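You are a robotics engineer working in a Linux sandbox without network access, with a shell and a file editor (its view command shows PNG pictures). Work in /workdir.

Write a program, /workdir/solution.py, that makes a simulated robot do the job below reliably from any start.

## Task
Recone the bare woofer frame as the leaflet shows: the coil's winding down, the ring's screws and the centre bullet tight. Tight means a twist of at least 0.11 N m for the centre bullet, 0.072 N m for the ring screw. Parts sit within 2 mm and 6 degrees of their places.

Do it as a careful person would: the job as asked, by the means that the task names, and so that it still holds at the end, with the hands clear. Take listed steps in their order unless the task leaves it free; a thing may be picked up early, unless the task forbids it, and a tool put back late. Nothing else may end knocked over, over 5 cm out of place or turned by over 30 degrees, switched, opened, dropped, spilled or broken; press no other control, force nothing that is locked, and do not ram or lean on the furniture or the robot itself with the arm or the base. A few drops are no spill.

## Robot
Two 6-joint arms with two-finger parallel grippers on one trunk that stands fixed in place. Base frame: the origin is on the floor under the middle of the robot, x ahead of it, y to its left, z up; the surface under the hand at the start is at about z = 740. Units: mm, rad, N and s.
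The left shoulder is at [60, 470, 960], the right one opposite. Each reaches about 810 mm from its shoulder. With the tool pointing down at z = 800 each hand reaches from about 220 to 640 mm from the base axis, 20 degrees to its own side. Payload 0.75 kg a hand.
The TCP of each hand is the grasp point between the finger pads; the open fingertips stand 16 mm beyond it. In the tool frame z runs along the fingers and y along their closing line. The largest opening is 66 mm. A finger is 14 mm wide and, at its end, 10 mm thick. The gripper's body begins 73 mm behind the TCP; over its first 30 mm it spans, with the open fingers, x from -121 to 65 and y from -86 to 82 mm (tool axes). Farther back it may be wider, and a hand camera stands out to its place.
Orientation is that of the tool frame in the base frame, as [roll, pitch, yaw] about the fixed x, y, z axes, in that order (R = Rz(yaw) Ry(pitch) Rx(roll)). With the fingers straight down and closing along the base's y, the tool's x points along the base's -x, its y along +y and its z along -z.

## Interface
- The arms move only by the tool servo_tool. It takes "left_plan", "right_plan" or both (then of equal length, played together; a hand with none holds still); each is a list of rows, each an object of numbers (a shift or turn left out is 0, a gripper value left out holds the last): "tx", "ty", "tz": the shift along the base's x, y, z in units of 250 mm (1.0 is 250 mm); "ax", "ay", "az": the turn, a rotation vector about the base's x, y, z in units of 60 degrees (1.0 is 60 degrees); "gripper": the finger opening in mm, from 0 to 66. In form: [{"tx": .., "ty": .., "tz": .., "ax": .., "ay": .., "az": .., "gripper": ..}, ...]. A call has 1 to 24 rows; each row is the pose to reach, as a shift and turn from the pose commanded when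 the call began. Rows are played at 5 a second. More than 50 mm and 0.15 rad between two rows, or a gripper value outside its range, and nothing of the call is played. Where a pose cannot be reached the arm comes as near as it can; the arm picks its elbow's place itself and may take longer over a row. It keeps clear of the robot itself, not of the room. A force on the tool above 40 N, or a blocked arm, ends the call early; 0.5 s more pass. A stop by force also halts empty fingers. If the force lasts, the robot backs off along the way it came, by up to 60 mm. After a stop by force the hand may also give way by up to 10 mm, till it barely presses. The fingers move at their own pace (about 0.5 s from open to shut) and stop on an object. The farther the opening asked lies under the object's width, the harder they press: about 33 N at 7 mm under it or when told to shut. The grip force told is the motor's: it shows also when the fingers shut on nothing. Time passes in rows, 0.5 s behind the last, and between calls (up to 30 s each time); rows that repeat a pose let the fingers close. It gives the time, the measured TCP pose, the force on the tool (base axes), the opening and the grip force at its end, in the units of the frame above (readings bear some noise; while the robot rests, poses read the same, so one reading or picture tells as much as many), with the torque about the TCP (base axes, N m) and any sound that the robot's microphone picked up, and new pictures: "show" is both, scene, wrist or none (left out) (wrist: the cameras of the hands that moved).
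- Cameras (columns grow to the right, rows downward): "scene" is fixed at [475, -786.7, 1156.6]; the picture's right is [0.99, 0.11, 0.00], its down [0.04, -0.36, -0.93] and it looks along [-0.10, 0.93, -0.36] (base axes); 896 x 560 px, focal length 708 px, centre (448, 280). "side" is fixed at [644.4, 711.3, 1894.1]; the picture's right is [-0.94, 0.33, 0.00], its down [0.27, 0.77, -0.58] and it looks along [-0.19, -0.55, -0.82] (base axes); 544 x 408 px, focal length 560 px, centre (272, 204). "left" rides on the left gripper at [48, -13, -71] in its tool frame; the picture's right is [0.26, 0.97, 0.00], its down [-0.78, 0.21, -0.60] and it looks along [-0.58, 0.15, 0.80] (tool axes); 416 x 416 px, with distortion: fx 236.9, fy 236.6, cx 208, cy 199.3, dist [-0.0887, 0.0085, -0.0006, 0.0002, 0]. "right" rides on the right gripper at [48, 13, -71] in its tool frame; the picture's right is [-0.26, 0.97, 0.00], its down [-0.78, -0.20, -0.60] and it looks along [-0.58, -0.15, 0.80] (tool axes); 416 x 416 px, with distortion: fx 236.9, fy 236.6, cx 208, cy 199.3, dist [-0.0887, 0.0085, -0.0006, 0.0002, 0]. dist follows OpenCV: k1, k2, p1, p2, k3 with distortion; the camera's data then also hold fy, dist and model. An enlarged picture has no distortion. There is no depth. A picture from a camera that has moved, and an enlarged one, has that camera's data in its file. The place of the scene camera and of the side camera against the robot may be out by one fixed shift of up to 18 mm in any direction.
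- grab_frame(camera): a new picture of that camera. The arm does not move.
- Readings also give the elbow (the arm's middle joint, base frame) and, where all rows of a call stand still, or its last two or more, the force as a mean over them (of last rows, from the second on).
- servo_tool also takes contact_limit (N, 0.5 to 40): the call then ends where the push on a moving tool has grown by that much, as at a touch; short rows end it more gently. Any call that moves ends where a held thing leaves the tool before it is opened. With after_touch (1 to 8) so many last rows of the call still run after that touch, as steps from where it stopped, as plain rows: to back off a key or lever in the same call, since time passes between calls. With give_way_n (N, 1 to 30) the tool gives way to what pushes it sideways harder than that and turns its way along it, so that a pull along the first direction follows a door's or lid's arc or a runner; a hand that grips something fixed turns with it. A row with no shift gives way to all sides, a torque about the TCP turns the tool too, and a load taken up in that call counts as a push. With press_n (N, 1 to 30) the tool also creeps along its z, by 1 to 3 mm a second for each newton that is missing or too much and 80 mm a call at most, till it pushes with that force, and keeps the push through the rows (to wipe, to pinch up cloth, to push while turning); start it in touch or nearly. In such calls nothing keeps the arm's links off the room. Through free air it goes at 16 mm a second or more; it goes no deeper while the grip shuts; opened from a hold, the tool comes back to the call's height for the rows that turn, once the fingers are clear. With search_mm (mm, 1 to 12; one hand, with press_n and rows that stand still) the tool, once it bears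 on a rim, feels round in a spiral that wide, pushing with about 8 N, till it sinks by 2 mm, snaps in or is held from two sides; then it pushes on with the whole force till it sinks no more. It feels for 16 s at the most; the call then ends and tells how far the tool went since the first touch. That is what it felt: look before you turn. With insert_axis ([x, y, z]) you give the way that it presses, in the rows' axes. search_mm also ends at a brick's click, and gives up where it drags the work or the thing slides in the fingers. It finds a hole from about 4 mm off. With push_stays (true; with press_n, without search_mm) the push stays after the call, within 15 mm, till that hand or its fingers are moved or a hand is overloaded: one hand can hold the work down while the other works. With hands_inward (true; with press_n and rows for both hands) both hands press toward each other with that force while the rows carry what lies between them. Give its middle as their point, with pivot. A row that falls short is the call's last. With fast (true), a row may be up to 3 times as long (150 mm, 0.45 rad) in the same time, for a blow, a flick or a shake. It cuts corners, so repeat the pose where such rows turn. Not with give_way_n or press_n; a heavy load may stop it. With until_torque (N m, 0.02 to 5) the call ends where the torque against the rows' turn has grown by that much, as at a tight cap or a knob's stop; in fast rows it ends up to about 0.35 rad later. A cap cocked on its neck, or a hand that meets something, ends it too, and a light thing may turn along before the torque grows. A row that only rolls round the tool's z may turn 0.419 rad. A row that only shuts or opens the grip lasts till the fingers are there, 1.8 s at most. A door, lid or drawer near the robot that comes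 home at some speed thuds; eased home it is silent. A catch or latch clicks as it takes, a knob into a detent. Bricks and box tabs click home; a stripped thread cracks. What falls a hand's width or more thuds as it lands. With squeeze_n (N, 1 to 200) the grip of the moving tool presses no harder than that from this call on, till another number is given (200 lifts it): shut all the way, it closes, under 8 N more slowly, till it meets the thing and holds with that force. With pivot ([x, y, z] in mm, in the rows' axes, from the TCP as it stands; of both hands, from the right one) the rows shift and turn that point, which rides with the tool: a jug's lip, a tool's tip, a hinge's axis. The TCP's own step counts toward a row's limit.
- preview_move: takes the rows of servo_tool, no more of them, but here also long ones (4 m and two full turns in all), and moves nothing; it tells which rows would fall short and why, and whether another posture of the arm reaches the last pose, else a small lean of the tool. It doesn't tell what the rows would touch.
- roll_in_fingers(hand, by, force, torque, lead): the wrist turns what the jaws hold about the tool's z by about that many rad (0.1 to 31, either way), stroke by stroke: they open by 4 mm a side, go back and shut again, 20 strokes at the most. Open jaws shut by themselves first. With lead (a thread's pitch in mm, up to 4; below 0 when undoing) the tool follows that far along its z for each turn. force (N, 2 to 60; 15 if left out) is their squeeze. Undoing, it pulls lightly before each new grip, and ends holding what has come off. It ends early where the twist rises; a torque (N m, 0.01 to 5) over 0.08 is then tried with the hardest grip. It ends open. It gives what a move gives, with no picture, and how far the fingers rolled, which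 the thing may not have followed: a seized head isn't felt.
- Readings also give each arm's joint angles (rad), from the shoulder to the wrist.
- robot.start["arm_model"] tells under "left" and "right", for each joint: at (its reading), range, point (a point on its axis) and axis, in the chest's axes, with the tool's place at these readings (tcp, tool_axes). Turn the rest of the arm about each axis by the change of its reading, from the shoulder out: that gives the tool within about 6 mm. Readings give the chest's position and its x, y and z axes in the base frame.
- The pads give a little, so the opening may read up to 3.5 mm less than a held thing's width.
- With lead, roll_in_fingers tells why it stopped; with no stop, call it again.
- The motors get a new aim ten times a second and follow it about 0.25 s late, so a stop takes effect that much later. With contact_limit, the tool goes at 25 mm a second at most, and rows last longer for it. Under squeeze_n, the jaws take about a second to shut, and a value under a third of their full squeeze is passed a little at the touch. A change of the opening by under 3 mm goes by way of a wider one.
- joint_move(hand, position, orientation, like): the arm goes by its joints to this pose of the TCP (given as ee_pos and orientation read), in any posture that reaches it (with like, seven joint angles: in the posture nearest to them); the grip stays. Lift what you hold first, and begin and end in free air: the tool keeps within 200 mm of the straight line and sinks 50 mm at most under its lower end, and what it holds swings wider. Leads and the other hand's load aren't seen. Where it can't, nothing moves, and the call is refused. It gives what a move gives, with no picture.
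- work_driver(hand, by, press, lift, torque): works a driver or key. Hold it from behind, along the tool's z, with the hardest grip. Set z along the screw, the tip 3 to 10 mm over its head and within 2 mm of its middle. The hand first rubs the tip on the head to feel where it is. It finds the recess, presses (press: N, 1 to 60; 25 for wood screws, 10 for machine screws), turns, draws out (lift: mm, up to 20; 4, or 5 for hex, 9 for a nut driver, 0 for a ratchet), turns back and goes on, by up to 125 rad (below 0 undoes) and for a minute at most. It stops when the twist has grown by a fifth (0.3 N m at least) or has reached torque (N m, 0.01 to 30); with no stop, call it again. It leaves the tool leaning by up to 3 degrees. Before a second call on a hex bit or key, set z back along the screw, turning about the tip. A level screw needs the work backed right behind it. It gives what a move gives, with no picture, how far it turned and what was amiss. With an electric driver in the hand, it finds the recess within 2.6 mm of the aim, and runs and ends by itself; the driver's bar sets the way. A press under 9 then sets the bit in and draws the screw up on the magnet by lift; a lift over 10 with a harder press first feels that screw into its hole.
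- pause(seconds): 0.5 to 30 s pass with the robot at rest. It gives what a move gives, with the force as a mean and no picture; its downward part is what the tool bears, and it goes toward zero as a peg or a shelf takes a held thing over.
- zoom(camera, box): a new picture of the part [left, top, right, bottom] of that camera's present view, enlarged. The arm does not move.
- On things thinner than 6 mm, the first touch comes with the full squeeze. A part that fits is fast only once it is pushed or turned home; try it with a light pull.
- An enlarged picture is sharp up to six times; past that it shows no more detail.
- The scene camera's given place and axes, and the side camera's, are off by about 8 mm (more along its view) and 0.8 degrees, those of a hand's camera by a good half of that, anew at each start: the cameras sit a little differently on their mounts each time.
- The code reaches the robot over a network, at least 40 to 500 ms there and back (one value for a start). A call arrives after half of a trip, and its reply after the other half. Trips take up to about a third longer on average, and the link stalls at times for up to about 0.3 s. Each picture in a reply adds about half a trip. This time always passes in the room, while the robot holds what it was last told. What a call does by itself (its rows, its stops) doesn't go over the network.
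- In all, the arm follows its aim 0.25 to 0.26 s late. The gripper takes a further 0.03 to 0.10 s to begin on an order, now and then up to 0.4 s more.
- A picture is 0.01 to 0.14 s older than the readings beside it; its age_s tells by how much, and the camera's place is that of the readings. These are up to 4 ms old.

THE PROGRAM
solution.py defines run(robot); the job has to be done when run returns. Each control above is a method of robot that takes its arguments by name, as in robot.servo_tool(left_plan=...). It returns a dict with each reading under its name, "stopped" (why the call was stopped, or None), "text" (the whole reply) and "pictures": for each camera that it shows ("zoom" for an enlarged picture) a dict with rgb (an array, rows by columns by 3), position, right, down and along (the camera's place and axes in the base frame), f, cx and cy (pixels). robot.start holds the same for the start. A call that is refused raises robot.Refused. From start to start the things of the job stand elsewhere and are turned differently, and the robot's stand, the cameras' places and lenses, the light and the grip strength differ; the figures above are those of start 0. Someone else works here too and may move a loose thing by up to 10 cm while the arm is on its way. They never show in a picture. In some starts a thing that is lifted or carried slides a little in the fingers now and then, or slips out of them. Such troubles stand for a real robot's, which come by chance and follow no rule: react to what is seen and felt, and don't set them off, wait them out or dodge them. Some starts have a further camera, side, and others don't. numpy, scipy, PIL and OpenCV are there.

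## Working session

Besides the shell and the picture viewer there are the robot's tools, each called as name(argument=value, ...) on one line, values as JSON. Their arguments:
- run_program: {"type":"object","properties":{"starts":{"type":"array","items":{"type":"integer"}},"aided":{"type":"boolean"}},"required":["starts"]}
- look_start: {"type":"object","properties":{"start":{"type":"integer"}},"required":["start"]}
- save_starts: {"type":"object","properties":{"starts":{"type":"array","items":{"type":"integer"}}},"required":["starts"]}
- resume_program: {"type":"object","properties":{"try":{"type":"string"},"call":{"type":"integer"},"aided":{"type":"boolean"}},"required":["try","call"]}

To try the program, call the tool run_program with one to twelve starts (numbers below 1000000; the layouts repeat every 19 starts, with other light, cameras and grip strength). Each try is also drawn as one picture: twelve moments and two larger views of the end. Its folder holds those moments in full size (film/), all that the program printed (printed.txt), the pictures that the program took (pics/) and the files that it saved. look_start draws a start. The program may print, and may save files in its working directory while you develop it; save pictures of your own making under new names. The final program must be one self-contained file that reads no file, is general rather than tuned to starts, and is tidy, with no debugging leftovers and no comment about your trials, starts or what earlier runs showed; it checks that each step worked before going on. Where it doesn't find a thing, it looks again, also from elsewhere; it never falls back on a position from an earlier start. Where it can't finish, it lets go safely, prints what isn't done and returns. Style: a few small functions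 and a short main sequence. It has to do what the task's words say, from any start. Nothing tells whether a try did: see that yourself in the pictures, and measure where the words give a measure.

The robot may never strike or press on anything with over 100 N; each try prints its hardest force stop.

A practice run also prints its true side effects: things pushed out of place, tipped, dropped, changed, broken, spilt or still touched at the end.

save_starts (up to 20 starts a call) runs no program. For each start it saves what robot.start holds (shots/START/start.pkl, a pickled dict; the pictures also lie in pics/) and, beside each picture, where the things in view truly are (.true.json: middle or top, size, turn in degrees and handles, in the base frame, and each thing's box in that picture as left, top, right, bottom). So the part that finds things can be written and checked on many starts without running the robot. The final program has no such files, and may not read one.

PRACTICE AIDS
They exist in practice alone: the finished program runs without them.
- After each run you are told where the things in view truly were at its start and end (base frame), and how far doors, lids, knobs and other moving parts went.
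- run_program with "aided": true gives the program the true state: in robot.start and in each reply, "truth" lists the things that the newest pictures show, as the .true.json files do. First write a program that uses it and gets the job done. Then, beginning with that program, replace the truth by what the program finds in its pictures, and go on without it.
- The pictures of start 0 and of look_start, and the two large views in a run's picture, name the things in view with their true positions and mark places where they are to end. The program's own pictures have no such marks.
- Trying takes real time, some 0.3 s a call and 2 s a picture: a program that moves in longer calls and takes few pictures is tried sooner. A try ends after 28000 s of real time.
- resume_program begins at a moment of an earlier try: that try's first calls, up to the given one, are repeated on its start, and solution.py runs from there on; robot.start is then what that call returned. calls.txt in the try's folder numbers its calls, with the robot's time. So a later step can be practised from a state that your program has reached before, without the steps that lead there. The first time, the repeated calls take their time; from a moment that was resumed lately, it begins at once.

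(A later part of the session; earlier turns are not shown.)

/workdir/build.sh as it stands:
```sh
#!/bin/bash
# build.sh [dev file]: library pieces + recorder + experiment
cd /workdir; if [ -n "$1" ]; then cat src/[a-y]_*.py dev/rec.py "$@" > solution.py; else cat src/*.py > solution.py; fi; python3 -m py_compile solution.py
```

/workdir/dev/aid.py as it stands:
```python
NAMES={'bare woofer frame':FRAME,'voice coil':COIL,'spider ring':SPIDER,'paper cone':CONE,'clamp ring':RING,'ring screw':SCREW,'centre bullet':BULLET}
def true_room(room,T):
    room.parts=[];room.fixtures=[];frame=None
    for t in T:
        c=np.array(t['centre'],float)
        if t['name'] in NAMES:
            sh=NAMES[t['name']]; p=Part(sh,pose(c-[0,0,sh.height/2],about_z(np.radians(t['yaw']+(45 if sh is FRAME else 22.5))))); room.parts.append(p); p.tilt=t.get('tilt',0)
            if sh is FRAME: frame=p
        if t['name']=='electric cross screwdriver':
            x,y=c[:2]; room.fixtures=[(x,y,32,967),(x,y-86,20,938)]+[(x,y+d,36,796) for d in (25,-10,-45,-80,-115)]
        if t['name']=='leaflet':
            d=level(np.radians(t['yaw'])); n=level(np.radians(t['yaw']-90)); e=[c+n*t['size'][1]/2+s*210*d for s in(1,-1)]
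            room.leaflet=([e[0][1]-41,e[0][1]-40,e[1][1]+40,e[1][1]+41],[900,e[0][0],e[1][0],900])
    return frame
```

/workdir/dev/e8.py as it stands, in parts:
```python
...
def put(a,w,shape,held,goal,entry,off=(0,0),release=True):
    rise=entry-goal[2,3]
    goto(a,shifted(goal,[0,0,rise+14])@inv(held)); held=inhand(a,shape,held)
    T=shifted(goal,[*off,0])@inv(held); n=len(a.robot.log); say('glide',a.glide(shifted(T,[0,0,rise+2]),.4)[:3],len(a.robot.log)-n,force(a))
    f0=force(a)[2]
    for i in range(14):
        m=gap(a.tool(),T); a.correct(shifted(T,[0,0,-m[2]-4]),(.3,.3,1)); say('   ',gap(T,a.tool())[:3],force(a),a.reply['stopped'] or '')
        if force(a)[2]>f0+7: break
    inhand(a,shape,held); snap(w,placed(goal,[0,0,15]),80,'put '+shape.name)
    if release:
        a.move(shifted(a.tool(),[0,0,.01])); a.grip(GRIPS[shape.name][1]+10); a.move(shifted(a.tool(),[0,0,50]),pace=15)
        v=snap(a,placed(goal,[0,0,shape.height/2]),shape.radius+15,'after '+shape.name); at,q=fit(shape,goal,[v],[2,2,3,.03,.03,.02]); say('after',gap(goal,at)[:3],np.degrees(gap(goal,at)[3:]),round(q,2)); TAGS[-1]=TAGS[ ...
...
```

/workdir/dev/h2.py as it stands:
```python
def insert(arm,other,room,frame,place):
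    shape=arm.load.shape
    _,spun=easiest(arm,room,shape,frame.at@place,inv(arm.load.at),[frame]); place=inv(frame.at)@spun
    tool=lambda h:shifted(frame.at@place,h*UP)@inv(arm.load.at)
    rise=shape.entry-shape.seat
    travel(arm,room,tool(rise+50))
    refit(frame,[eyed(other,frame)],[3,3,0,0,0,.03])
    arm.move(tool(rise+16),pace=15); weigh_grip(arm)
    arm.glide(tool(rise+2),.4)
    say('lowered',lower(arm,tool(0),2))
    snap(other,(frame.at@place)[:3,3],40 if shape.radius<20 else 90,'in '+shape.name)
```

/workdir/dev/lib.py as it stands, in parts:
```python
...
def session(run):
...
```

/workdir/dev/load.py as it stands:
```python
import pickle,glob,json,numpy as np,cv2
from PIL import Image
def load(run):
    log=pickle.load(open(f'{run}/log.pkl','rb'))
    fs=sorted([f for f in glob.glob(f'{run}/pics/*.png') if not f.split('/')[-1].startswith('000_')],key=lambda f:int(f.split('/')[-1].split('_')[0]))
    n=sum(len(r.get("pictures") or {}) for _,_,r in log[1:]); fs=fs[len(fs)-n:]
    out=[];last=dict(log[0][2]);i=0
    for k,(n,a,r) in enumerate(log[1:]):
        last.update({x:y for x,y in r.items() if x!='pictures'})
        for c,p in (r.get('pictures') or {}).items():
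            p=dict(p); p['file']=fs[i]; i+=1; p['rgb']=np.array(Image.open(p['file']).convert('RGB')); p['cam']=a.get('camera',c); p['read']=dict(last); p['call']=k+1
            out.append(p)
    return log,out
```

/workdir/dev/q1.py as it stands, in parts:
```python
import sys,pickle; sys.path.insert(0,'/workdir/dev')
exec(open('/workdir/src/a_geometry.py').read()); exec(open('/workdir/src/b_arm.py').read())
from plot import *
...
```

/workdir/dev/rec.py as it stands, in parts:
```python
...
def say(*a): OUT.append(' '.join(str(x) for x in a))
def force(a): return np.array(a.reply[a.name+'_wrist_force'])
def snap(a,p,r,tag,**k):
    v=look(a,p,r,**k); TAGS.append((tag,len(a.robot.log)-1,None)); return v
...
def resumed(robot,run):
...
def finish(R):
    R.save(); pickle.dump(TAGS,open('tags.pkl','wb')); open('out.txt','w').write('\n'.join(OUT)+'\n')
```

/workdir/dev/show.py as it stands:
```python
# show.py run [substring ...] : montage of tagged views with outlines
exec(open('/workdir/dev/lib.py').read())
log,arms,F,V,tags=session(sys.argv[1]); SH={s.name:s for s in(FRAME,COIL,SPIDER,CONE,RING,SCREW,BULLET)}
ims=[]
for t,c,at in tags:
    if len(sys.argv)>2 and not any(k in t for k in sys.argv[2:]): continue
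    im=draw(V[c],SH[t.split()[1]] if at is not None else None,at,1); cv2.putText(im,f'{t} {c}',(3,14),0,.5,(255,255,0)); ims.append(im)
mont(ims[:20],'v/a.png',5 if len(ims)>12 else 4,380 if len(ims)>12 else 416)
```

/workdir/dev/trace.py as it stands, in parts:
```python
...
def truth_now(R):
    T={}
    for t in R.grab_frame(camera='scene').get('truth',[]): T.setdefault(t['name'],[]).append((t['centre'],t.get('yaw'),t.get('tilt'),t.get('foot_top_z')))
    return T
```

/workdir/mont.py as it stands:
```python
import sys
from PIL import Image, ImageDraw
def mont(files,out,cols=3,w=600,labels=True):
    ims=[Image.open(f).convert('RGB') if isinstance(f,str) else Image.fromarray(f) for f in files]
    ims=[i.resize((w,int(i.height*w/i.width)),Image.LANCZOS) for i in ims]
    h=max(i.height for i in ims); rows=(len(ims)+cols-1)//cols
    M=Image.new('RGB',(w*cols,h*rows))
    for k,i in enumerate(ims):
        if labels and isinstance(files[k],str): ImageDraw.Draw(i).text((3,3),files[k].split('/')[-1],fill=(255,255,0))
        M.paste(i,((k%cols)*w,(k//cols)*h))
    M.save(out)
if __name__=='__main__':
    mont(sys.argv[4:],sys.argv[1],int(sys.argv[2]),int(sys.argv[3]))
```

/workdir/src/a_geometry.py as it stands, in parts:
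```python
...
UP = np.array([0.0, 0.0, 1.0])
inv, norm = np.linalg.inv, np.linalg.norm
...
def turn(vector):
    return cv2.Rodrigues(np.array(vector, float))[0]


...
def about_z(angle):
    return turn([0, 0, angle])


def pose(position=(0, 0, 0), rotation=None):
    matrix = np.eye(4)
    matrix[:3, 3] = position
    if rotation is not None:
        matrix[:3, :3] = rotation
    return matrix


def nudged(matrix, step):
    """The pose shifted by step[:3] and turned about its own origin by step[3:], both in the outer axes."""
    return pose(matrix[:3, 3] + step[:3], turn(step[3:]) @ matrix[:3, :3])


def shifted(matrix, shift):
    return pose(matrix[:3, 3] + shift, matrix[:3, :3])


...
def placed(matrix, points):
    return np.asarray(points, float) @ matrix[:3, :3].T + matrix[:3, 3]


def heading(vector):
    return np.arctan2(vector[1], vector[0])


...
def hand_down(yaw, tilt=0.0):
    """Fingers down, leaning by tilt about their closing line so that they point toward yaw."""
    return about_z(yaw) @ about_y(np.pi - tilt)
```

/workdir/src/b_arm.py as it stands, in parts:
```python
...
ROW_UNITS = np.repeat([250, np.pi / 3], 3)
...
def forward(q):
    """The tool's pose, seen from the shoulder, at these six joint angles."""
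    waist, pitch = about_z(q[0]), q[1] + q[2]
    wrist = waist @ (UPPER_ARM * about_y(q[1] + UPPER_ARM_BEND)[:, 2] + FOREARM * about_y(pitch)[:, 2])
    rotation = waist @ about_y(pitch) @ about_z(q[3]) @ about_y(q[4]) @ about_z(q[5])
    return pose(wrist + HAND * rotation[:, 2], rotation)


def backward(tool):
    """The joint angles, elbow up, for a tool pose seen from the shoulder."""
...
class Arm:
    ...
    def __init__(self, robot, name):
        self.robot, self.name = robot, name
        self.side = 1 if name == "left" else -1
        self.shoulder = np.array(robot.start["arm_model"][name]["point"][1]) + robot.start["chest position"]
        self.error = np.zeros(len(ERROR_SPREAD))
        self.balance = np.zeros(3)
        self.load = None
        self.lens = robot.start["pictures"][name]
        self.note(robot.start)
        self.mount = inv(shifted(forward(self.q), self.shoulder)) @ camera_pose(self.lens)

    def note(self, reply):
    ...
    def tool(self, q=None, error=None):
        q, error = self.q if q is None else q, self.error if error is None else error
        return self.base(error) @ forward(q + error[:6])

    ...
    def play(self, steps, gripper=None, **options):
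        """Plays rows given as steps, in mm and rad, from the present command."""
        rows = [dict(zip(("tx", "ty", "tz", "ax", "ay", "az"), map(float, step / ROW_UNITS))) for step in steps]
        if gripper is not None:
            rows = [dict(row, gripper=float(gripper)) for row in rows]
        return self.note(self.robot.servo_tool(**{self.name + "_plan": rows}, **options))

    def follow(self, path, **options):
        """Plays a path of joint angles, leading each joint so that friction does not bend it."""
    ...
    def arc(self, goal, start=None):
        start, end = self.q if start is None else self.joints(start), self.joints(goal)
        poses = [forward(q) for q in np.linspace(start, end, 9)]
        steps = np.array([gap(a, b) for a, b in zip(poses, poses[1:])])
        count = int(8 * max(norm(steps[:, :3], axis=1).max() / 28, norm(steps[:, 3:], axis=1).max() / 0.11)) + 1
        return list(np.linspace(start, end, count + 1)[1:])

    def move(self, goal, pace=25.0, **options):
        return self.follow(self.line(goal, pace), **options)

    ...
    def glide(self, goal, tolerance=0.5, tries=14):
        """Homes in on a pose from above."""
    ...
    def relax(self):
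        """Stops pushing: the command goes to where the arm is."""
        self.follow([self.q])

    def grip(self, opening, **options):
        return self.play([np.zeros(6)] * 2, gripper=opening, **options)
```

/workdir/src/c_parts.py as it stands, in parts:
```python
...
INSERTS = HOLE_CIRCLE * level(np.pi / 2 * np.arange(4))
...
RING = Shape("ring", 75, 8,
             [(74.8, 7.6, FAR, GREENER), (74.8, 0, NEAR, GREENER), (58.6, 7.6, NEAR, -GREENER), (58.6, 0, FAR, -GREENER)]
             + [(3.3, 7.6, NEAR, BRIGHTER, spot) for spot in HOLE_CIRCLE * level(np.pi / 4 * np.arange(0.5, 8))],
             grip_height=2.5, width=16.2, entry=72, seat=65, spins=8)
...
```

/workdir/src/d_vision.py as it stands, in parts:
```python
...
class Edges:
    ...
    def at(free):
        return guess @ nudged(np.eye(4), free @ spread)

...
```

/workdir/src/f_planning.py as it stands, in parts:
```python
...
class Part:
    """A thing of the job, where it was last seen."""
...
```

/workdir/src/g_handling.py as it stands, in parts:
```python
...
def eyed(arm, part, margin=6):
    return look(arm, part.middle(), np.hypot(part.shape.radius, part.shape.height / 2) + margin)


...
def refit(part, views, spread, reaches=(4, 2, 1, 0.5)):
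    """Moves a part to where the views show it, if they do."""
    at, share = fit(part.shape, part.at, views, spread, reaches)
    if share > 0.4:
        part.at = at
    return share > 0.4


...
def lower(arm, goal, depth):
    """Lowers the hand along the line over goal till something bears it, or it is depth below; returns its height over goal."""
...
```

```bash
cd /workdir; cat > dev/q15.py <<'E'
exec(open('/workdir/dev/lib.py').read())
for run in ('runs/012_start1','runs/011_start10'):
  log,arms,F,V,tags=session(run)
  for n,a in arms.items():
    def go(x):
        a.note(log[0][2]); C=pose(forward(a.q)[:3,3]+x[:3],turn(x[3:6])@hand_down(0)); D=[]
        for name,k,r in log[1:]:
            if name=='servo_tool' and n+'_plan' in k:
                row=k[n+'_plan'][-1]; C=nudged(C,np.array([row.get(x,0) for x in('tx','ty','tz','ax','ay','az')])*ROW_UNITS); a.note(r)
                if r['stopped']: C=forward(a.q)
                D.append(np.r_[(backward(C)-a.q-a.lag)*1000])
        return np.array(D)
    x=least_squares(lambda x:(go(x)-np.r_[0,x[6:9],0,0][[0,1,2,0,3,0]]).ravel(),np.zeros(9),loss='soft_l1',f_scale=3).x
    print(n,x[:3],x[3:6]*1000,'sag',x[6:],'sd',go(x).std(0),np.median(abs(go(x)-np.median(go(x),0)),0))
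E
python3 dev/q15.py
```

```text
left [-0.5  -0.39  7.43] [ -4.66 -11.66  -0.89] sag [-19.04  -4.59  -0.42] sd [2.13 5.79 4.69 3.31 4.61 4.49] [1.49 3.21 2.9  2.17 3.85 2.9 ]
right [ 0.51  1.53 10.26] [ 9.88 -5.7   4.19] sag [-12.29 -13.49   3.11] sd [2.78 6.05 5.17 3.79 3.08 4.09] [1.44 3.95 4.64 3.27 2.5  2.45]
left [-1.    0.44  7.04] [-6.88 -3.79 -3.18] sag [-15.01  -1.51  -2.66] sd [3.49 7.02 9.7  2.9  6.48 4.74] [1.95 3.9  4.11 2.   4.6  3.11]
right [ 0.07 -0.14  8.95] [ 5.79 -4.43  0.01] sag [-14.99 -14.43   5.44] sd [3.11 5.73 8.56 2.8  5.63 4.72] [2.56 4.04 3.65 2.05 4.14 3.2 ]
```

```bash
cd /workdir; cat > dev/e13.py <<'E'
def twist(a): return float(np.array(a.reply[a.name+'_moment'])@forward(a.q)[:3,2])
def stroke(a,angle,shift,axis,opening,**k):
    n=int(abs(angle)/.4)+1; st=np.r_[shift,axis*angle]
    return a.play([np.zeros(6)]*4+[st*(i+1)/n for i in range(n)],gripper=opening,**k)
def run(robot):
    R,arms,F=resumed(robot,'018_start1'); L,Rr=arms; a=L
    try:
        def state():
            T=truth_now(R); return str([(s[0],s[1]) for s in T['ring screw'] if s[0][2]>790]+[T['bare woofer frame'][0][:2]])
        a.grip(18); a.move(shifted(a.tool(),50*UP),pace=12)
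        ring=Part(RING,pose([358,77,805],about_z(np.radians(-97+45+22.5)))); refit(ring,[eyed(a,ring)],[3,3,0,0,0,.03])
        hole=min(placed(ring.at@pose([0,0,8],about_z(-np.pi/8)),INSERTS),key=lambda p:norm(p[:2]-[317,132])); say('hole',hole)
        S=2.4
        T=pose(hole+16*UP,hand_down(heading(hole-a.shoulder)+S/2)); a.follow(a.arc(shifted(T,50*UP))); say('q5',a.q[5])
        a.move(shifted(T,22*UP),pace=15); axis=forward(a.q)[:3,2]
        for i in range(2):
            for s in(1,-1):
                stroke(a,s*S,np.zeros(3),axis,18); say('air',s,a.tool()[:3,3]-T[:3,3],a.q[5],round(twist(a),3),force(a))
        a.glide(shifted(T,4*UP),.6); say('touch',lower(a,T,2)); a.relax(); say('relaxed',a.tool()[:3,3]-T[:3,3],force(a)); axis=forward(a.q)[:3,2]
        out=np.zeros(3); back=np.zeros(3)
        for i in range(20):
            stroke(a,S,out,axis,0,squeeze_n=15); e=a.tool()[:3,3]-T[:3,3]; s=f'{i} end {e} q5 {a.q[5]:.2f} tw {twist(a):.3f} F {force(a)} open {a.opening} '
            new=out-.5*e*[1,1,0]
            stroke(a,-S,back-out,axis,17); e=a.tool()[:3,3]-T[:3,3]; say(s,'| back',e,round(twist(a),3),state())
            back=-.4*e*[1,1,0]; out=new
        snap(L,hole,20,'roll screw'); snap(Rr,hole,20,'roll screw')
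    finally: finish(R)
E
./build.sh dev/aid.py dev/trace.py dev/h2.py dev/e13.py
```

```text
(no output)
```

resume_program(try="018_start1", call=303, aided=true)

```text
start 1: the program ran to its end; ended at 837 s after 85 calls; force stops 0; side effects: none; picture: runs/019_start1/film.png
truly, at the start (base frame, mm): bare woofer frame middle [359.0, 81.0, 776.0], turned -102.0 degrees; voice coil middle [403.0, 203.0, 760.0], turned -100.0 degrees; spider ring middle [338.0, 323.0, 754.0], turned -87.0 degrees; paper cone middle [495.0, 355.0, 754.0], turned -139.0 degrees; clamp ring middle [392.0, -195.0, 744.0], turned 4.0 degrees; centre bullet middle [504.0, -91.0, 777.0], turned -97.0 degrees; ring screw middle [574.0, 85.0, 749.0], turned -17.0 degrees; ring screw middle [382.0, -83.0, 749.0], turned 5.0 degrees; ring screw middle [560.0, 216.0, 749.0], turned -150.0 degrees; ring screw middle [494.0, 101.0, 749.0], turned 118.0 degrees; electric cross screwdriver middle [549.0, -148.0, 899.0], turned -90.0 degrees; way bar (green end pushed in: it drives in; red: o middle [544.0, -148.0, 848.0], slid to 5.0 (shut -5.0, open 5.0); cross screwdriver middle [550.0, -234.0, 841.0], turned -90.0 degrees; electric cross screwdriver shaft middle [550.0, -148.0, 795.0], turned to -0.0 degrees (shut 0.0, open 360.0); leaflet middle [746.0, 225.0, 873.0], turned -84.0 degrees
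truly, at the end (base frame, mm): bare woofer frame middle [344.0, 92.0, 776.0], turned -95.0 degrees; voice coil middle [344.0, 92.0, 772.0], turned -104.0 degrees; spider ring middle [345.0, 91.0, 778.0], turned -104.0 degrees; paper cone middle [344.0, 92.0, 796.0], turned -170.0 degrees; clamp ring middle [344.0, 92.0, 809.0], turned 130.0 degrees; centre bullet middle [504.0, -91.0, 777.0], turned -97.0 degrees; ring screw middle [574.0, 85.0, 749.0], turned -17.0 degrees; ring screw middle [560.0, 216.0, 749.0], turned -150.0 degrees; ring screw middle [300.0, 143.0, 811.0], turned 128.0 degrees; way bar (green end pushed in: it drives in; red: o middle [544.0, -148.0, 848.0], slid to 5.0 (shut -5.0, open 5.0); electric cross screwdriver shaft middle [550.0, -148.0, 795.0], turned to -0.0 degrees (shut 0.0, open 360.0); electric cross screwdriver middle [549.0, -148.0, 899.0], turned -90.0 degrees; scrap tray middle [420.0, -490.0, 754.0], turned -90.0 degrees; cross screwdriver middle [550.0, -234.0, 841.0], turned -90.0 degrees; leaflet middle [746.0, 225.0, 873.0], turned -84.0 degrees
truly, parts that move: way bar (green end pushed in: it drives in; red: o slides from -5 (shut) to 5 (open) mm: 5 at the start, 5 to 5 on the way, 5 at the end; electric cross screwdriver shaft turns from 0 (shut) to 360 (open) degrees: -0 at the start, -0 to -0 on the way, -0 at the end
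```

```bash
cd /workdir; d=$(ls -d runs/* | tail -1); cat $d/out.txt $d/printed.txt; python3 dev/show.py $d; tail -1 $d/calls.txt
```

```text
    grip 3 18 17.9 0.0
  fit run ring [5] [-1.75  3.03  0.  ] [ 0.    0.   -1.41] 0.76 at [356.25  80.03 805.  ]
hole [315.72 134.63 813.  ]
q5 -1.2293840367629136
air 1 [-1.04  2.66 19.92] 1.1745642249546708 0.02 [-9.  10.1  1. ]
air -1 [ 0.05  1.84 18.41] -1.2112550881712263 -0.03 [ 4.8 -6.   2.7]
air 1 [-0.84  3.95 18.63] 1.1755716303943031 -0.02 [-9.4 12.1 -0.5]
air -1 [ 0.05  2.44 17.91] -1.2013870975109973 0.04 [ 1.8 -2.9  2.3]
      c 13 [ 1.42  0.71 12.18] 0.1 [ 2.9 -2.1  7.1] 
      c 14 [0.93 1.19 5.21] 0.7 [-1.1  2.5  5.2] 
      c 15 [ 0.42 -0.31  3.71] 0.6 [ 2.5 -1.9  5.6] 
      c 16 [-0.58  0.38 -0.17] 0.8 [-3.3  4.9  4.1] 
      c 17 [-0.87  0.28 -0.56] 0.9 [-4.5  7.6  4.1] 
      c 18 [-0.77  0.28 -0.66] 0.9 [-4.8  7.2  2.5] 
      c 19 [ 0.13 -0.43 -0.98] 0.5 [ 2.  -2.2  6.1] 
      c 20 [ 0.14 -0.33  2.43] 0.6 [0.2 0.6 5.1] 
      c 21 [ 0.24 -0.34  0.44] 0.7 [-1.9  2.3  6.6] 
      c 22 [ 0.41 -0.45  0.33] 0.5 [-1.   1.8 11.2] 
      c 23 [ 0.51 -0.56  0.23] 0.6 [-8.3 11.3 11.9] 
touch 0.23014772523163174
relaxed [ 1.7  -2.26  0.4 ] [ 5.9 -6.8 -3.8]
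0 end [ 2.85 -3.07  6.74] q5 1.20 tw -0.046 F [-9.9 13.3 -5.3] open 7.9  | back [ 4.27 -3.69  0.41] -0.052 [([316.0, 132.0, 812.0], 49.0), ([358.0, 79.0, 776.0], -97.0)]
1 end [ 1.56 -1.65  7.43] q5 1.20 tw -0.073 F [-9.3 12.5 -5.8] open 8.1  | back [ 3.5  -0.29  0.39] 0.04 [([315.0, 138.0, 811.0], -77.0), ([355.0, 83.0, 776.0], -99.0)]
2 end [-1.22  0.47  7.33] q5 1.20 tw -0.061 F [-9.2 13.3 -5.8] open 8.2  | back [3.33 0.92 0.5 ] -0.008 [([308.0, 139.0, 811.0], 153.0), ([351.0, 86.0, 776.0], -96.0)]
3 end [-1.02 -0.21  9.59] q5 1.20 tw -0.039 F [-6.6 10.2 -0.2] open 0.0  | back [ 1.31 -1.06  0.9 ] -0.031 [([302.0, 144.0, 811.0], 143.0), ([345.0, 92.0, 776.0], -96.0)]
4 end [-2.03 -0.9  11.2 ] q5 1.20 tw -0.055 F [-9.8 12.4 -0.4] open 0.0  | back [ 1.31 -0.66  1.2 ] -0.071 [([302.0, 145.0, 811.0], 141.0), ([345.0, 92.0, 776.0], -96.0)]
5 end [-1.03 -0.51 11.49] q5 1.21 tw -0.074 F [-8.9 11.9  0.8] open 0.0  | back [ 1.01 -0.75  1.49] -0.001 [([302.0, 145.0, 811.0], 139.0), ([345.0, 92.0, 776.0], -96.0)]
6 end [-2.12 -0.29 11.9 ] q5 1.20 tw -0.035 F [-5.9  7.1  1.5] open 0.0  | back [ 0.62 -0.15  0.98] 0.009 [([301.0, 144.0, 811.0], 136.0), ([345.0, 92.0, 776.0], -95.0)]
7 end [-0.52 -0.01 11.7 ] q5 1.20 tw -0.105 F [-9.4 12.4 -0.3] open 0.2  | back [-0.08  0.16  0.5 ] -0.04 [([301.0, 144.0, 811.0], 134.0), ([344.0, 92.0, 776.0], -95.0)]
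8 end [-2.12  0.51 11.59] q5 1.20 tw -0.085 F [-10.3  11.4   0.6] open 0.2  | back [-0.18  0.46  0.69] 0.01 [([301.0, 144.0, 811.0], 132.0), ([344.0, 92.0, 776.0], -95.0)]
9 end [ 0.09  0.99 11.78] q5 1.21 tw 0.029 F [-8.8 12.3  0.9] open 0.0  | back [-0.69 -0.54  0.99] -0.051 [([300.0, 144.0, 811.0], 129.0), ([344.0, 92.0, 776.0], -95.0)]
10 end [-0.73 -0.41 12.1 ] q5 1.20 tw 0.005 F [-9.9 11.5  0.3] open 0.0  | back [-0.79 -0.44  0.6 ] -0.051 [([300.0, 144.0, 811.0], 128.0), ([344.0, 92.0, 776.0], -95.0)]
11 end [ 1.48  0.97 12.19] q5 1.20 tw 0.002 F [-9.2 12.8  1.2] open 0.2  | back [-0.88 -0.64  0.49] -0.03 [([300.0, 144.0, 811.0], 128.0), ([344.0, 92.0, 776.0], -95.0)]
12 end [ 0.38 -0.01 12.09] q5 1.20 tw -0.059 F [-8.7 13.  -0.1] open 0.0  | back [-0.99 -1.14  0.7 ] -0.041 [([300.0, 143.0, 811.0], 128.0), ([344.0, 92.0, 776.0], -95.0)]
13 end [ 0.17 -0.02 12.3 ] q5 1.21 tw -0.102 F [-8.5 10.4  1.8] open 0.0  | back [-1.29 -0.24  0.69] -0.072 [([300.0, 143.0, 811.0], 128.0), ([344.0, 92.0, 776.0], -95.0)]
14 end [ 0.88  0.67 11.88] q5 1.20 tw -0.039 F [-10.2  12.2   0.4] open 0.0  | back [-1.19 -0.73  1.1 ] -0.031 [([300.0, 143.0, 811.0], 128.0), ([344.0, 92.0, 776.0], -95.0)]
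15 end [ 1.18  0.58 12.59] q5 1.20 tw 0.029 F [-9.8 12.3  0.9] open 0.0  | back [ 0.31 -0.25  0.58] -0.031 [([300.0, 143.0, 811.0], 128.0), ([344.0, 92.0, 776.0], -95.0)]
16 end [ 0.47 -0.32 11.2 ] q5 1.20 tw -0.036 F [-9.3 12.6  0.1] open 0.0  | back [-0.89 -0.24  0.39] -0.083 [([300.0, 143.0, 811.0], 128.0), ([344.0, 92.0, 776.0], -95.0)]
17 end [ 1.09  0.98 12.19] q5 1.20 tw -0.029 F [-9.2 12.3  0.6] open 0.0  | back [-0.19  0.45  0.58] -0.081 [([300.0, 143.0, 811.0], 128.0), ([344.0, 92.0, 776.0], -95.0)]
18 end [ 0.29  0.69 12.49] q5 1.20 tw -0.050 F [-9.2 12.1 -0.4] open 0.0  | back [ 0.41 -0.35  1.59] -0.082 [([300.0, 143.0, 811.0], 128.0), ([344.0, 92.0, 776.0], -95.0)]
19 end [ 0.88  0.08 12.19] q5 1.20 tw -0.047 F [-9.2 13.2  0.1] open 0.1  | back [-0.49  0.06  0.69] -0.072 [([300.0, 143.0, 811.0], 128.0), ([344.0, 92.0, 776.0], -95.0)]
388 837.2 s zoom
```

```bash
cd /workdir; python3 - <<'E'
s=open('/workdir/src/b_arm.py').read()
s=s.replace('''        return self.note(self.robot.servo_tool(**{self.name + "_plan": rows}, **options))
''','''        reply = self.note(self.robot.servo_tool(**{self.name + "_plan": rows}, **options))
        self.aim = forward(self.q)[:3, 2] if reply["stopped"] else turn(steps[-1][3:]) @ self.aim
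        return reply

    def take_aim(self):
        """Commands the present pose outright, so that the commanded direction of the fingers is known."""
        self.aim = forward(self.q)[:3, 2]
        self.note(self.robot.joint_move(hand=self.name, position=list(self.reply[self.name + "_ee_pos"]),
                                        orientation=list(self.reply[self.name + "_orientation"]),
                                        like=list(self.reply[self.name + "_joint angles"])))
''')
s=s.replace('''        self.note(robot.start)
''','''        self.note(robot.start)
        self.aim = -UP
''')
open('/workdir/src/b_arm.py','w').write(s)
s=open('/workdir/dev/e13.py').read()
s=s.replace("axis=forward(a.q)[:3,2]","axis=a.aim").replace("say('q5',a.q[5])","a.take_aim(); say('q5',a.q[5],a.tool()[:3,3]-T[:3,3])")
s=s.replace("range(20)","range(14)")
open('/workdir/dev/e13.py','w').write(s)
E
./build.sh dev/aid.py dev/trace.py dev/h2.py dev/e13.py
```

```text
(no output)
```

resume_program(try="018_start1", call=303, aided=true)

```text
start 1: the program ran to its end; ended at 792 s after 68 calls; force stops 0; side effects: none; picture: runs/020_start1/film.png
truly, at the start (base frame, mm): bare woofer frame middle [359.0, 81.0, 776.0], turned -102.0 degrees; voice coil middle [403.0, 203.0, 760.0], turned -100.0 degrees; spider ring middle [338.0, 323.0, 754.0], turned -87.0 degrees; paper cone middle [495.0, 355.0, 754.0], turned -139.0 degrees; clamp ring middle [392.0, -195.0, 744.0], turned 4.0 degrees; centre bullet middle [504.0, -91.0, 777.0], turned -97.0 degrees; ring screw middle [574.0, 85.0, 749.0], turned -17.0 degrees; ring screw middle [382.0, -83.0, 749.0], turned 5.0 degrees; ring screw middle [560.0, 216.0, 749.0], turned -150.0 degrees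; ring screw middle [494.0, 101.0, 749.0], turned 118.0 degrees; electric cross screwdriver middle [549.0, -148.0, 899.0], turned -90.0 degrees; way bar (green end pushed in: it drives in; red: o middle [544.0, -148.0, 848.0], slid to 5.0 (shut -5.0, open 5.0); cross screwdriver middle [550.0, -234.0, 841.0], turned -90.0 degrees; electric cross screwdriver shaft middle [550.0, -148.0, 795.0], turned to -0.0 degrees (shut 0.0, open 360.0); leaflet middle [746.0, 225.0, 873.0], turned -84.0 degrees
truly, at the end (base frame, mm): bare woofer frame middle [356.0, 80.0, 776.0], turned -97.0 degrees; voice coil middle [356.0, 80.0, 772.0], turned -106.0 degrees; spider ring middle [356.0, 81.0, 778.0], turned -106.0 degrees; paper cone middle [357.0, 81.0, 796.0], turned -172.0 degrees; clamp ring middle [356.0, 80.0, 809.0], turned 128.0 degrees; centre bullet middle [504.0, -91.0, 777.0], turned -97.0 degrees; ring screw middle [574.0, 85.0, 749.0], turned -17.0 degrees; ring screw middle [560.0, 216.0, 749.0], turned -150.0 degrees; ring screw middle [314.0, 134.0, 810.0], turned 6.0 degrees; way bar (green end pushed in: it drives in; red: o middle [544.0, -148.0, 848.0], slid to 5.0 (shut -5.0, open 5.0); electric cross screwdriver shaft middle [550.0, -148.0, 795.0], turned to -0.0 degrees (shut 0.0, open 360.0); electric cross screwdriver middle [549.0, -148.0, 899.0], turned -90.0 degrees; scrap tray middle [420.0, -490.0, 754.0], turned -90.0 degrees; cross screwdriver middle [550.0, -234.0, 841.0], turned -90.0 degrees; leaflet middle [746.0, 225.0, 873.0], turned -84.0 degrees
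truly, parts that move: way bar (green end pushed in: it drives in; red: o slides from -5 (shut) to 5 (open) mm: 5 at the start, 5 to 5 on the way, 5 at the end; electric cross screwdriver shaft turns from 0 (shut) to 360 (open) degrees: -0 at the start, -0 to -0 on the way, -0 at the end
```

```bash
cd /workdir; d=$(ls -d runs/* | tail -1); cat $d/out.txt $d/printed.txt; python3 dev/show.py $d; tail -1 $d/calls.txt
```

```text
    grip 3 18 18.2 0.1
  fit run ring [5] [-1.78  3.22  0.  ] [ 0.    0.   -1.27] 0.7 at [356.22  80.22 805.  ]
hole [315.56 134.72 813.  ]
q5 -1.239431149820335 [-0.8   1.64 48.73]
air 1 [ 0.59 -0.33 23.07] 1.1851657712408616 -0.039 [-0.6  0.4  4.2]
air -1 [-0.11 -0.03 22.67] -1.2013214565335368 0.031 [ 1.2 -1.9  3.5]
air 1 [ 0.1   0.77 22.37] 1.175940094562286 -0.01 [-3.1  3.7  1.5]
air -1 [-0.1   0.87 22.07] -1.1981650535392476 0.021 [-2.5  2.7  2.6]
      c 14 [-0.11  0.24 11.59] 0.3 [-0.3  1.5  4.5] 
      c 15 [ 0.28 -0.3   5.7 ] 0.3 [ 2.3 -2.2  5.2] 
      c 16 [-0.21  0.49  2.33] 0.7 [-1.7  2.2  4.2] 
      c 17 [-0.61  0.99  0.34] 0.9 [-3.5  4.1  5.6] 
      c 18 [-0.51  1.08 -0.26] 1.0 [-4.7  7.6  3.3] 
      c 19 [ 0.    0.78 -0.57] 0.8 [-1.9  3.1  5.2] 
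      c 20 [ 0.2   0.48 -0.66] 0.8 [-1.7  2.3  3.7] 
      c 21 [ 0.79 -0.53  2.82] 0.5 [-0.7  2.1  4.4] 
      c 22 [ 1.28 -1.05  0.52] 0.4 [-0.8  2.3  5.6] 
      c 23 [ 1.38 -1.25  0.22] 0.3 [-4.   6.9  7.8] 
      c 24 [ 1.47 -1.35  0.12] 0.2 [-0.6  0.7 11.8] 
touch 0.11751863242989202
relaxed [ 2.05 -2.55  1.52] [-4.7  6.1 -3.6]
0 end [ 1.96 -2.65  1.62] q5 1.17 tw -0.030 F [ 0.5 -0.4 -0.1] open 7.9  | back [ 1.96 -3.15  1.82] 0.071 [([317.0, 132.0, 812.0], 39.0), ([358.0, 78.0, 776.0], -98.0)]
1 end [ 1.95 -3.15  2.02] q5 1.18 tw 0.009 F [ 3.2 -4.9  0.3] open 7.8  | back [ 2.15 -3.65  1.91] 0.092 [([317.0, 132.0, 811.0], -99.0), ([358.0, 78.0, 776.0], -98.0)]
2 end [ 1.85 -3.25  1.81] q5 1.17 tw 0.070 F [ 11.2 -15.9   0.9] open 8.0  | back [ 1.46 -2.64  1.61] -0.071 [([317.0, 132.0, 811.0], 125.0), ([359.0, 78.0, 776.0], -98.0)]
3 end [ 1.26 -1.35  1.38] q5 1.17 tw -0.092 F [ 13.4 -15.5  -0.5] open 8.0  | back [-0.62  0.77  1.2 ] 0.08 [([316.0, 133.0, 811.0], -11.0), ([358.0, 79.0, 776.0], -97.0)]
4 end [0.57 1.26 1.96] q5 1.18 tw -0.019 F [  9.  -13.6   0.9] open 8.1  | back [ 1.47 -0.73  5.88] -0.011 [([315.0, 135.0, 810.0], -145.0), ([356.0, 81.0, 776.0], -98.0)]
5 end [-1.23 -1.4   4.77] q5 1.17 tw -0.000 F [ 10.2 -15.8   0.1] open 7.6  | back [-0.23 -0.71  5.17] 0.0 [([314.0, 134.0, 810.0], 87.0), ([356.0, 80.0, 776.0], -97.0)]
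6 end [-2.42 -0.08  6.85] q5 1.17 tw -0.073 F [  8.3 -13.5   3.5] open 0.7  | back [-0.03 -1.79  9.55] 0.021 [([314.0, 134.0, 810.0], 39.0), ([356.0, 80.0, 776.0], -97.0)]
7 end [-0.32  0.99  6.85] q5 1.18 tw 0.042 F [ 3.9 -5.5  1.8] open 0.0  | back [-0.71  0.9   7.66] 0.041 [([314.0, 134.0, 810.0], 35.0), ([356.0, 80.0, 776.0], -97.0)]
8 end [0.47 0.78 6.54] q5 1.18 tw 0.052 F [  8.4 -13.1   1.4] open 0.1  | back [ 1.56 -0.92  8.85] 0.042 [([314.0, 134.0, 810.0], 8.0), ([356.0, 80.0, 776.0], -97.0)]
9 end [-0.42  1.39  6.46] q5 1.18 tw -0.001 F [ 5.4 -8.   4.3] open 0.0  | back [ 1.37 -0.41  8.96] -0.001 [([314.0, 134.0, 810.0], 6.0), ([356.0, 80.0, 776.0], -97.0)]
10 end [0.19 1.29 6.66] q5 1.18 tw 0.001 F [ 6.8 -8.1  4. ] open 0.1  | back [-0.22  0.3   7.36] 0.071 [([314.0, 134.0, 810.0], 6.0), ([356.0, 80.0, 776.0], -97.0)]
11 end [-0.31  1.1   6.76] q5 1.17 tw -0.091 F [ 6.1 -7.7  0.4] open 0.0  | back [-0.61  0.9   7.07] 0.022 [([314.0, 134.0, 810.0], 6.0), ([356.0, 80.0, 776.0], -97.0)]
12 end [-0.61  0.7   7.07] q5 1.17 tw -0.009 F [ 5.8 -7.1  1.6] open 0.0  | back [ 0.58 -1.2   8.76] 0.08 [([314.0, 134.0, 810.0], 6.0), ([356.0, 80.0, 776.0], -97.0)]
13 end [ 0.17 -0.9   7.76] q5 1.17 tw -0.000 F [ 4.6 -6.3  2.4] open 0.0  | back [-0.03 -1.    7.56] 0.051 [([314.0, 134.0, 810.0], 6.0), ([356.0, 80.0, 776.0], -97.0)]
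371 791.3 s zoom
```

```bash
cd /workdir; cat > dev/e13.py <<'E'
def twist(a): return float(np.array(a.reply[a.name+'_moment'])@forward(a.q)[:3,2])
def stroke(a,angle,opening,still=0,**k):
    n=int(abs(angle)/.4)+1; st=np.r_[0,0,0,a.aim*angle]
    return a.play([np.zeros(6)]*4+[st*(i+1)/n for i in range(n)]+[st]*still,gripper=opening,**k)
def run(robot):
    R,arms,F=resumed(robot,'018_start1'); L,Rr=arms; a=L
    try:
        def state():
            T=truth_now(R); return str([(s[0],s[1]) for s in T['ring screw'] if s[0][2]>790]+[T['bare woofer frame'][0][:2]])
        a.grip(18); a.move(shifted(a.tool(),50*UP),pace=12)
        hole=np.array([317.2,131.5,813]); S=2.4
        T=pose(hole+16*UP,hand_down(heading(hole-a.shoulder)+S/2)); a.follow(a.arc(shifted(T,50*UP))); a.take_aim(); say('q5',a.q[5],a.tool()[:3,3]-T[:3,3])
        a.move(shifted(T,18*UP),pace=15)
        a.glide(shifted(T,1.5*UP),.6)
        for i in range(20):
            sq=15 if i<16 else 25 if i<18 else 200
            q0=a.q[5]; r=stroke(a,S,0,5,squeeze_n=sq); e=a.tool()[:3,3]-T[:3,3]; s=f'{i} end {e} dq5 {a.q[5]-q0:.4f} tw {twist(a):.3f} F {force(a)} open {a.opening} {r["left_finger_force"]}'
            if i==0: say(r['text'])
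            a.note(R.pause(seconds=1.)); s+=f' p {twist(a):.3f}'
            stroke(a,-S,17,2); e=a.tool()[:3,3]-T[:3,3]; say(s,'| back',e,round(twist(a),3),state())
        snap(L,hole,20,'roll screw'); snap(Rr,hole,20,'roll screw')
    finally: finish(R)
E
./build.sh dev/aid.py dev/trace.py dev/h2.py dev/e13.py
```

```text
(no output)
```

resume_program(try="018_start1", call=303, aided=true)

```text
start 1: the program ran to its end; ended at 885 s after 102 calls; force stops 0; side effects: wf ring is still touched; picture: runs/021_start1/film.png
truly, at the start (base frame, mm): bare woofer frame middle [359.0, 81.0, 776.0], turned -102.0 degrees; voice coil middle [403.0, 203.0, 760.0], turned -100.0 degrees; spider ring middle [338.0, 323.0, 754.0], turned -87.0 degrees; paper cone middle [495.0, 355.0, 754.0], turned -139.0 degrees; clamp ring middle [392.0, -195.0, 744.0], turned 4.0 degrees; centre bullet middle [504.0, -91.0, 777.0], turned -97.0 degrees; ring screw middle [574.0, 85.0, 749.0], turned -17.0 degrees; ring screw middle [382.0, -83.0, 749.0], turned 5.0 degrees; ring screw middle [560.0, 216.0, 749.0], turned -150.0 degrees; ring screw middle [494.0, 101.0, 749.0], turned 118.0 degrees; electric cross screwdriver middle [549.0, -148.0, 899.0], turned -90.0 degrees; way bar (green end pushed in: it drives in; red: o middle [544.0, -148.0, 848.0], slid to 5.0 (shut -5.0, open 5.0); cross screwdriver middle [550.0, -234.0, 841.0], turned -90.0 degrees; electric cross screwdriver shaft middle [550.0, -148.0, 795.0], turned to -0.0 degrees (shut 0.0, open 360.0); leaflet middle [746.0, 225.0, 873.0], turned -84.0 degrees
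truly, at the end (base frame, mm): bare woofer frame middle [360.0, 77.0, 776.0], turned -98.0 degrees; voice coil middle [360.0, 77.0, 772.0], turned -108.0 degrees; spider ring middle [359.0, 77.0, 778.0], turned -108.0 degrees; paper cone middle [360.0, 77.0, 796.0], turned -173.0 degrees; clamp ring middle [359.0, 77.0, 809.0], turned 127.0 degrees; centre bullet middle [504.0, -91.0, 777.0], turned -97.0 degrees; ring screw middle [574.0, 85.0, 749.0], turned -17.0 degrees; ring screw middle [560.0, 216.0, 749.0], turned -150.0 degrees; ring screw middle [319.0, 131.0, 808.0], turned 70.0 degrees; way bar (green end pushed in: it drives in; red: o middle [544.0, -148.0, 848.0], slid to 5.0 (shut -5.0, open 5.0); electric cross screwdriver shaft middle [550.0, -148.0, 795.0], turned to -0.0 degrees (shut 0.0, open 360.0); electric cross screwdriver middle [549.0, -148.0, 899.0], turned -90.0 degrees; scrap tray middle [420.0, -490.0, 754.0], turned -90.0 degrees; cross screwdriver middle [550.0, -234.0, 841.0], turned -90.0 degrees; leaflet middle [746.0, 225.0, 873.0], turned -84.0 degrees
truly, parts that move: way bar (green end pushed in: it drives in; red: o slides from -5 (shut) to 5 (open) mm: 5 at the start, 5 to 5 on the way, 5 at the end; electric cross screwdriver shaft turns from 0 (shut) to 360 (open) degrees: -0 at the start, -0 to -0 on the way, -0 at the end
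```

```bash
cd /workdir; d=$(ls -d runs/* | tail -1); grep -v '^right' $d/out.txt; cat $d/printed.txt; python3 dev/show.py $d; tail -1 $d/calls.txt
```

```text
    grip 3 18 18.2 0.1
q5 -1.2338325321002512 [-0.97  1.65 50.03]
      c 9 [-0.77  0.53  9.82] 0.4 [0.  0.7 4.4] 
      c 10 [-0.97  1.    3.64] 0.7 [-3.3  3.3  5.6] 
      c 11 [-1.07  1.39  1.16] 1.0 [-4.9  6.6  3.9] 
      c 12 [-1.07  1.18 -0.14] 1.0 [-5.8  7.9  5. ] 
      c 13 [ 0.8  -1.34 -0.17] 0.3 [ 1.3 -3.4  4.6] 
      c 14 [ 0.7  -1.24 -0.47] 0.3 [ 0.3 -2.4  2.4] 
      c 15 [ 0.61 -0.94 -0.66] 0.4 [ 2.5 -4.3  3.1] 
      c 16 [-0.48  0.57 -0.85] 0.8 [-2.7  3.   1.9] 
      c 17 [-0.38  0.57 -0.84] 0.9 [-5.1  8.   2.2] 
      c 18 [-0.27  0.67 -0.84] 0.9 [ 3.1 -3.   4.2] 
      c 19 [-0.16  0.77 -0.94] 0.9 [ 2.2 -3.   4.7] 
      c 20 [-0.17  0.67 -0.95] 0.8 [-2.1  2.3  4. ] 
      c 21 [-0.07  0.57 -0.85] 0.8 [-5.4  7.5  3. ] 
clock: 680.7
left_ee_pos: [316.2, 131.0, 828.0]
left_orientation: [-3.138, -0.001, 1.035]
left_wrist_force: [-1.3, 2.0, 4.1]
left_mean force: [-1.58, 2.22, 3.37]
left_moment: [0.15, 0.03, 0.02]
left_gripper_width: 8.1
left_finger_force: 17.0
left_joint angles: [0.923, 0.447, 0.0, 1.754, -0.002, 0.942, -1.182]
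left_elbow: [170.2, 322.0, 1206.5]
left joints allow a turn about the tool's z of: [1.745, -4.189]
chest position: [-0.1, -0.1, 959.9]
chest axes: [[1.0, 0.0, 0.0], [0.0, 1.0, 0.0], [0.0, 0.0, 1.0]]
stops so far: 1, the hardest at 40 N
0 end [0.62 1.06 0.55] dq5 2.4005 tw -0.020 F [-1.3  2.   4.1] open 8.1 17.0 p -0.010 | back [0.02 0.07 0.35] 0.06 [([317.0, 133.0, 812.0], 41.0), ([358.0, 79.0, 776.0], -98.0)]
1 end [0.83 0.36 0.54] dq5 2.3888 tw -0.009 F [ 2.8 -2.6  7.4] open 7.9 17.7 p -0.009 | back [ 0.41 -0.74  0.44] 0.13 [([317.0, 132.0, 811.0], -95.0), ([359.0, 78.0, 776.0], -98.0)]
2 end [0.82 0.16 0.24] dq5 2.3921 tw 0.051 F [ 2.9 -4.3  4.3] open 7.8 18.2 p 0.011 | back [ 0.12 -0.13  0.65] 0.11 [([318.0, 132.0, 811.0], 134.0), ([359.0, 78.0, 776.0], -98.0)]
3 end [1.32 0.26 0.54] dq5 2.3880 tw 0.072 F [ 2.4 -3.6  7.1] open 8.1 18.1 p 0.051 | back [0.32 0.36 0.24] 0.02 [([318.0, 132.0, 811.0], -3.0), ([359.0, 78.0, 776.0], -98.0)]
4 end [1.02 0.16 0.34] dq5 2.4015 tw 0.020 F [-1.2  2.   3.5] open 7.9 18.8 p 0.020 | back [-1.2  -1.62  0.74] -0.01 [([318.0, 132.0, 810.0], -137.0), ([359.0, 78.0, 776.0], -98.0)]
5 end [1.22 0.36 0.54] dq5 2.3911 tw 0.051 F [ 3.  -3.5  7. ] open 7.9 17.2 p 0.031 | back [-0.09 -0.63  0.64] -0.009 [([318.0, 132.0, 810.0], 85.0), ([359.0, 78.0, 776.0], -98.0)]
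6 end [1.52 0.45 0.34] dq5 2.3912 tw 0.030 F [ 2.1 -3.1  4.6] open 8.2 16.1 p 0.030 | back [ 0.61 -0.14  0.64] 0.0 [([318.0, 132.0, 810.0], -48.0), ([359.0, 78.0, 776.0], -98.0)]
7 end [ 1.22 -0.15  0.24] dq5 2.3929 tw -0.020 F [ 1.1 -3.   7.7] open 8.1 15.3 p -0.009 | back [ 0.32 -0.33  0.55] 0.08 [([318.0, 132.0, 810.0], 176.0), ([359.0, 78.0, 776.0], -98.0)]
8 end [1.22 0.16 0.45] dq5 2.3889 tw -0.051 F [-5.2  8.4  0.2] open 8.1 17.7 p -0.011 | back [ 0.91 -0.94  0.44] 0.07 [([318.0, 132.0, 809.0], 41.0), ([359.0, 78.0, 776.0], -98.0)]
9 end [ 1.11 -0.64  0.45] dq5 2.3994 tw 0.010 F [ 2.2 -2.1  5.7] open 8.2 18.3 p 0.040 | back [-0.6  -1.83  0.45] 0.071 [([318.0, 131.0, 809.0], -96.0), ([359.0, 77.0, 776.0], -98.0)]
10 end [ 1.32 -0.24  0.44] dq5 2.3844 tw -0.031 F [-4.3  6.5  2.9] open 8.1 15.0 p -0.041 | back [ 0.39 -1.94  0.44] -0.06 [([318.0, 131.0, 809.0], 134.0), ([359.0, 77.0, 776.0], -98.0)]
11 end [ 1.22 -0.24  0.44] dq5 2.3918 tw 0.001 F [ 1.9 -3.7  7.6] open 8.2 19.4 p 0.031 | back [-0.4  -1.63  0.44] 0.02 [([318.0, 131.0, 808.0], -3.0), ([359.0, 77.0, 776.0], -98.0)]
12 end [ 1.42 -0.15  0.44] dq5 2.3929 tw 0.071 F [ 3.  -3.3  6. ] open 7.9 17.7 p 0.031 | back [1.02 0.06 0.44] 0.02 [([318.0, 131.0, 808.0], -138.0), ([359.0, 77.0, 776.0], -98.0)]
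13 end [ 0.91 -0.44  0.44] dq5 2.3971 tw -0.000 F [-2.2  2.9  2.4] open 8.1 17.6 p 0.020 | back [-0.39 -1.33  0.55] 0.06 [([318.0, 131.0, 808.0], 93.0), ([359.0, 77.0, 776.0], -98.0)]
14 end [ 1.12 -0.44  0.34] dq5 2.3810 tw -0.081 F [-4.1  6.8  5.4] open 8.1 16.6 p -0.091 | back [-0.3  -1.83  0.25] -0.02 [([318.0, 131.0, 808.0], 88.0), ([359.0, 77.0, 776.0], -98.0)]
15 end [ 1.31 -0.54  0.44] dq5 2.3867 tw 0.010 F [-2.2  2.7  1.3] open 7.9 17.1 p -0.000 | back [-0.29 -1.93  0.35] 0.209 [([318.0, 131.0, 808.0], 84.0), ([359.0, 77.0, 776.0], -98.0)]
16 end [2.32 0.45 0.44] dq5 2.3850 tw -0.068 F [ 4.6 -2.1 12.3] open 7.6 26.2 p -0.048 | back [-0.59 -1.22  0.45] 0.11 [([318.0, 131.0, 808.0], 78.0), ([359.0, 77.0, 776.0], -98.0)]
17 end [2.02 0.05 0.74] dq5 2.3899 tw 0.009 F [-5.1  6.8  2.5] open 7.9 25.8 p -0.051 | back [-1.8  -2.92  0.35] 0.128 [([318.0, 131.0, 808.0], 74.0), ([359.0, 77.0, 776.0], -98.0)]
18 end [3.03 0.74 0.53] dq5 2.3830 tw 0.023 F [ 4.8 -2.7  7.2] open 7.8 26.3 p 0.023 | back [ 0.41 -1.04  0.24] 0.08 [([320.0, 130.0, 808.0], 72.0), ([361.0, 75.0, 776.0], -98.0)]
19 end [3.63 0.73 0.33] dq5 2.3840 tw -0.069 F [1.6 1.  3.1] open 8.0 26.0 p 0.020 | back [-0.1  -2.13  0.34] -0.0 [([319.0, 131.0, 808.0], 70.0), ([360.0, 77.0, 776.0], -98.0)]
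405 884.2 s zoom
```

```bash
cd /workdir
cat > dev/e14.py <<'E'
def twist(a): return float(np.array(a.reply[a.name+'_moment'])@forward(a.q)[:3,2])
def roll(a,angle,pace=.4,**k):
    n=int(abs(angle)/pace)+1; st=np.r_[0,0,0,a.aim*angle]
    return a.play([st*(i+1)/n for i in range(n)],**k)
def run(robot):
    R,arms,F=resumed(robot,'021_start1'); L,Rr=arms; a=L
    try:
        def state():
            T=truth_now(R); return str([(s[0],s[1]) for s in T['ring screw'] if s[0][2]>790]+[T['bare woofer frame'][0][:2]])
        hole=np.array([319,130.5,813]); T=pose(hole+16*UP,hand_down(heading(hole-a.shoulder)+.6))
        for sq in (0,15,200):
          for tq in (.04,.07,.1,.13,.16,.2,.25):
            if sq or tq==.04:
                a.grip(18); a.move(shifted(T,14*UP),pace=15); a.take_aim()
            if sq: 
                a.glide(shifted(T,1.3*UP),.9,6); a.grip(0,squeeze_n=sq); a.grip(0)
            q0=a.q[5]; r=roll(a,1.2,.15,until_torque=tq); say('RES',sq,tq,round(a.q[5]-q0,3),r['stopped'],round(twist(a),3),r['left_finger_force'],a.tool()[:3,3]-T[:3,3])
            if not sq: roll(a,q0-a.q[5])
            if sq and not r['stopped']: break
          say('RES',state())
    finally: finish(R)
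E
./build.sh dev/aid.py dev/trace.py dev/h2.py dev/e14.py
```

```text
(no output)
```

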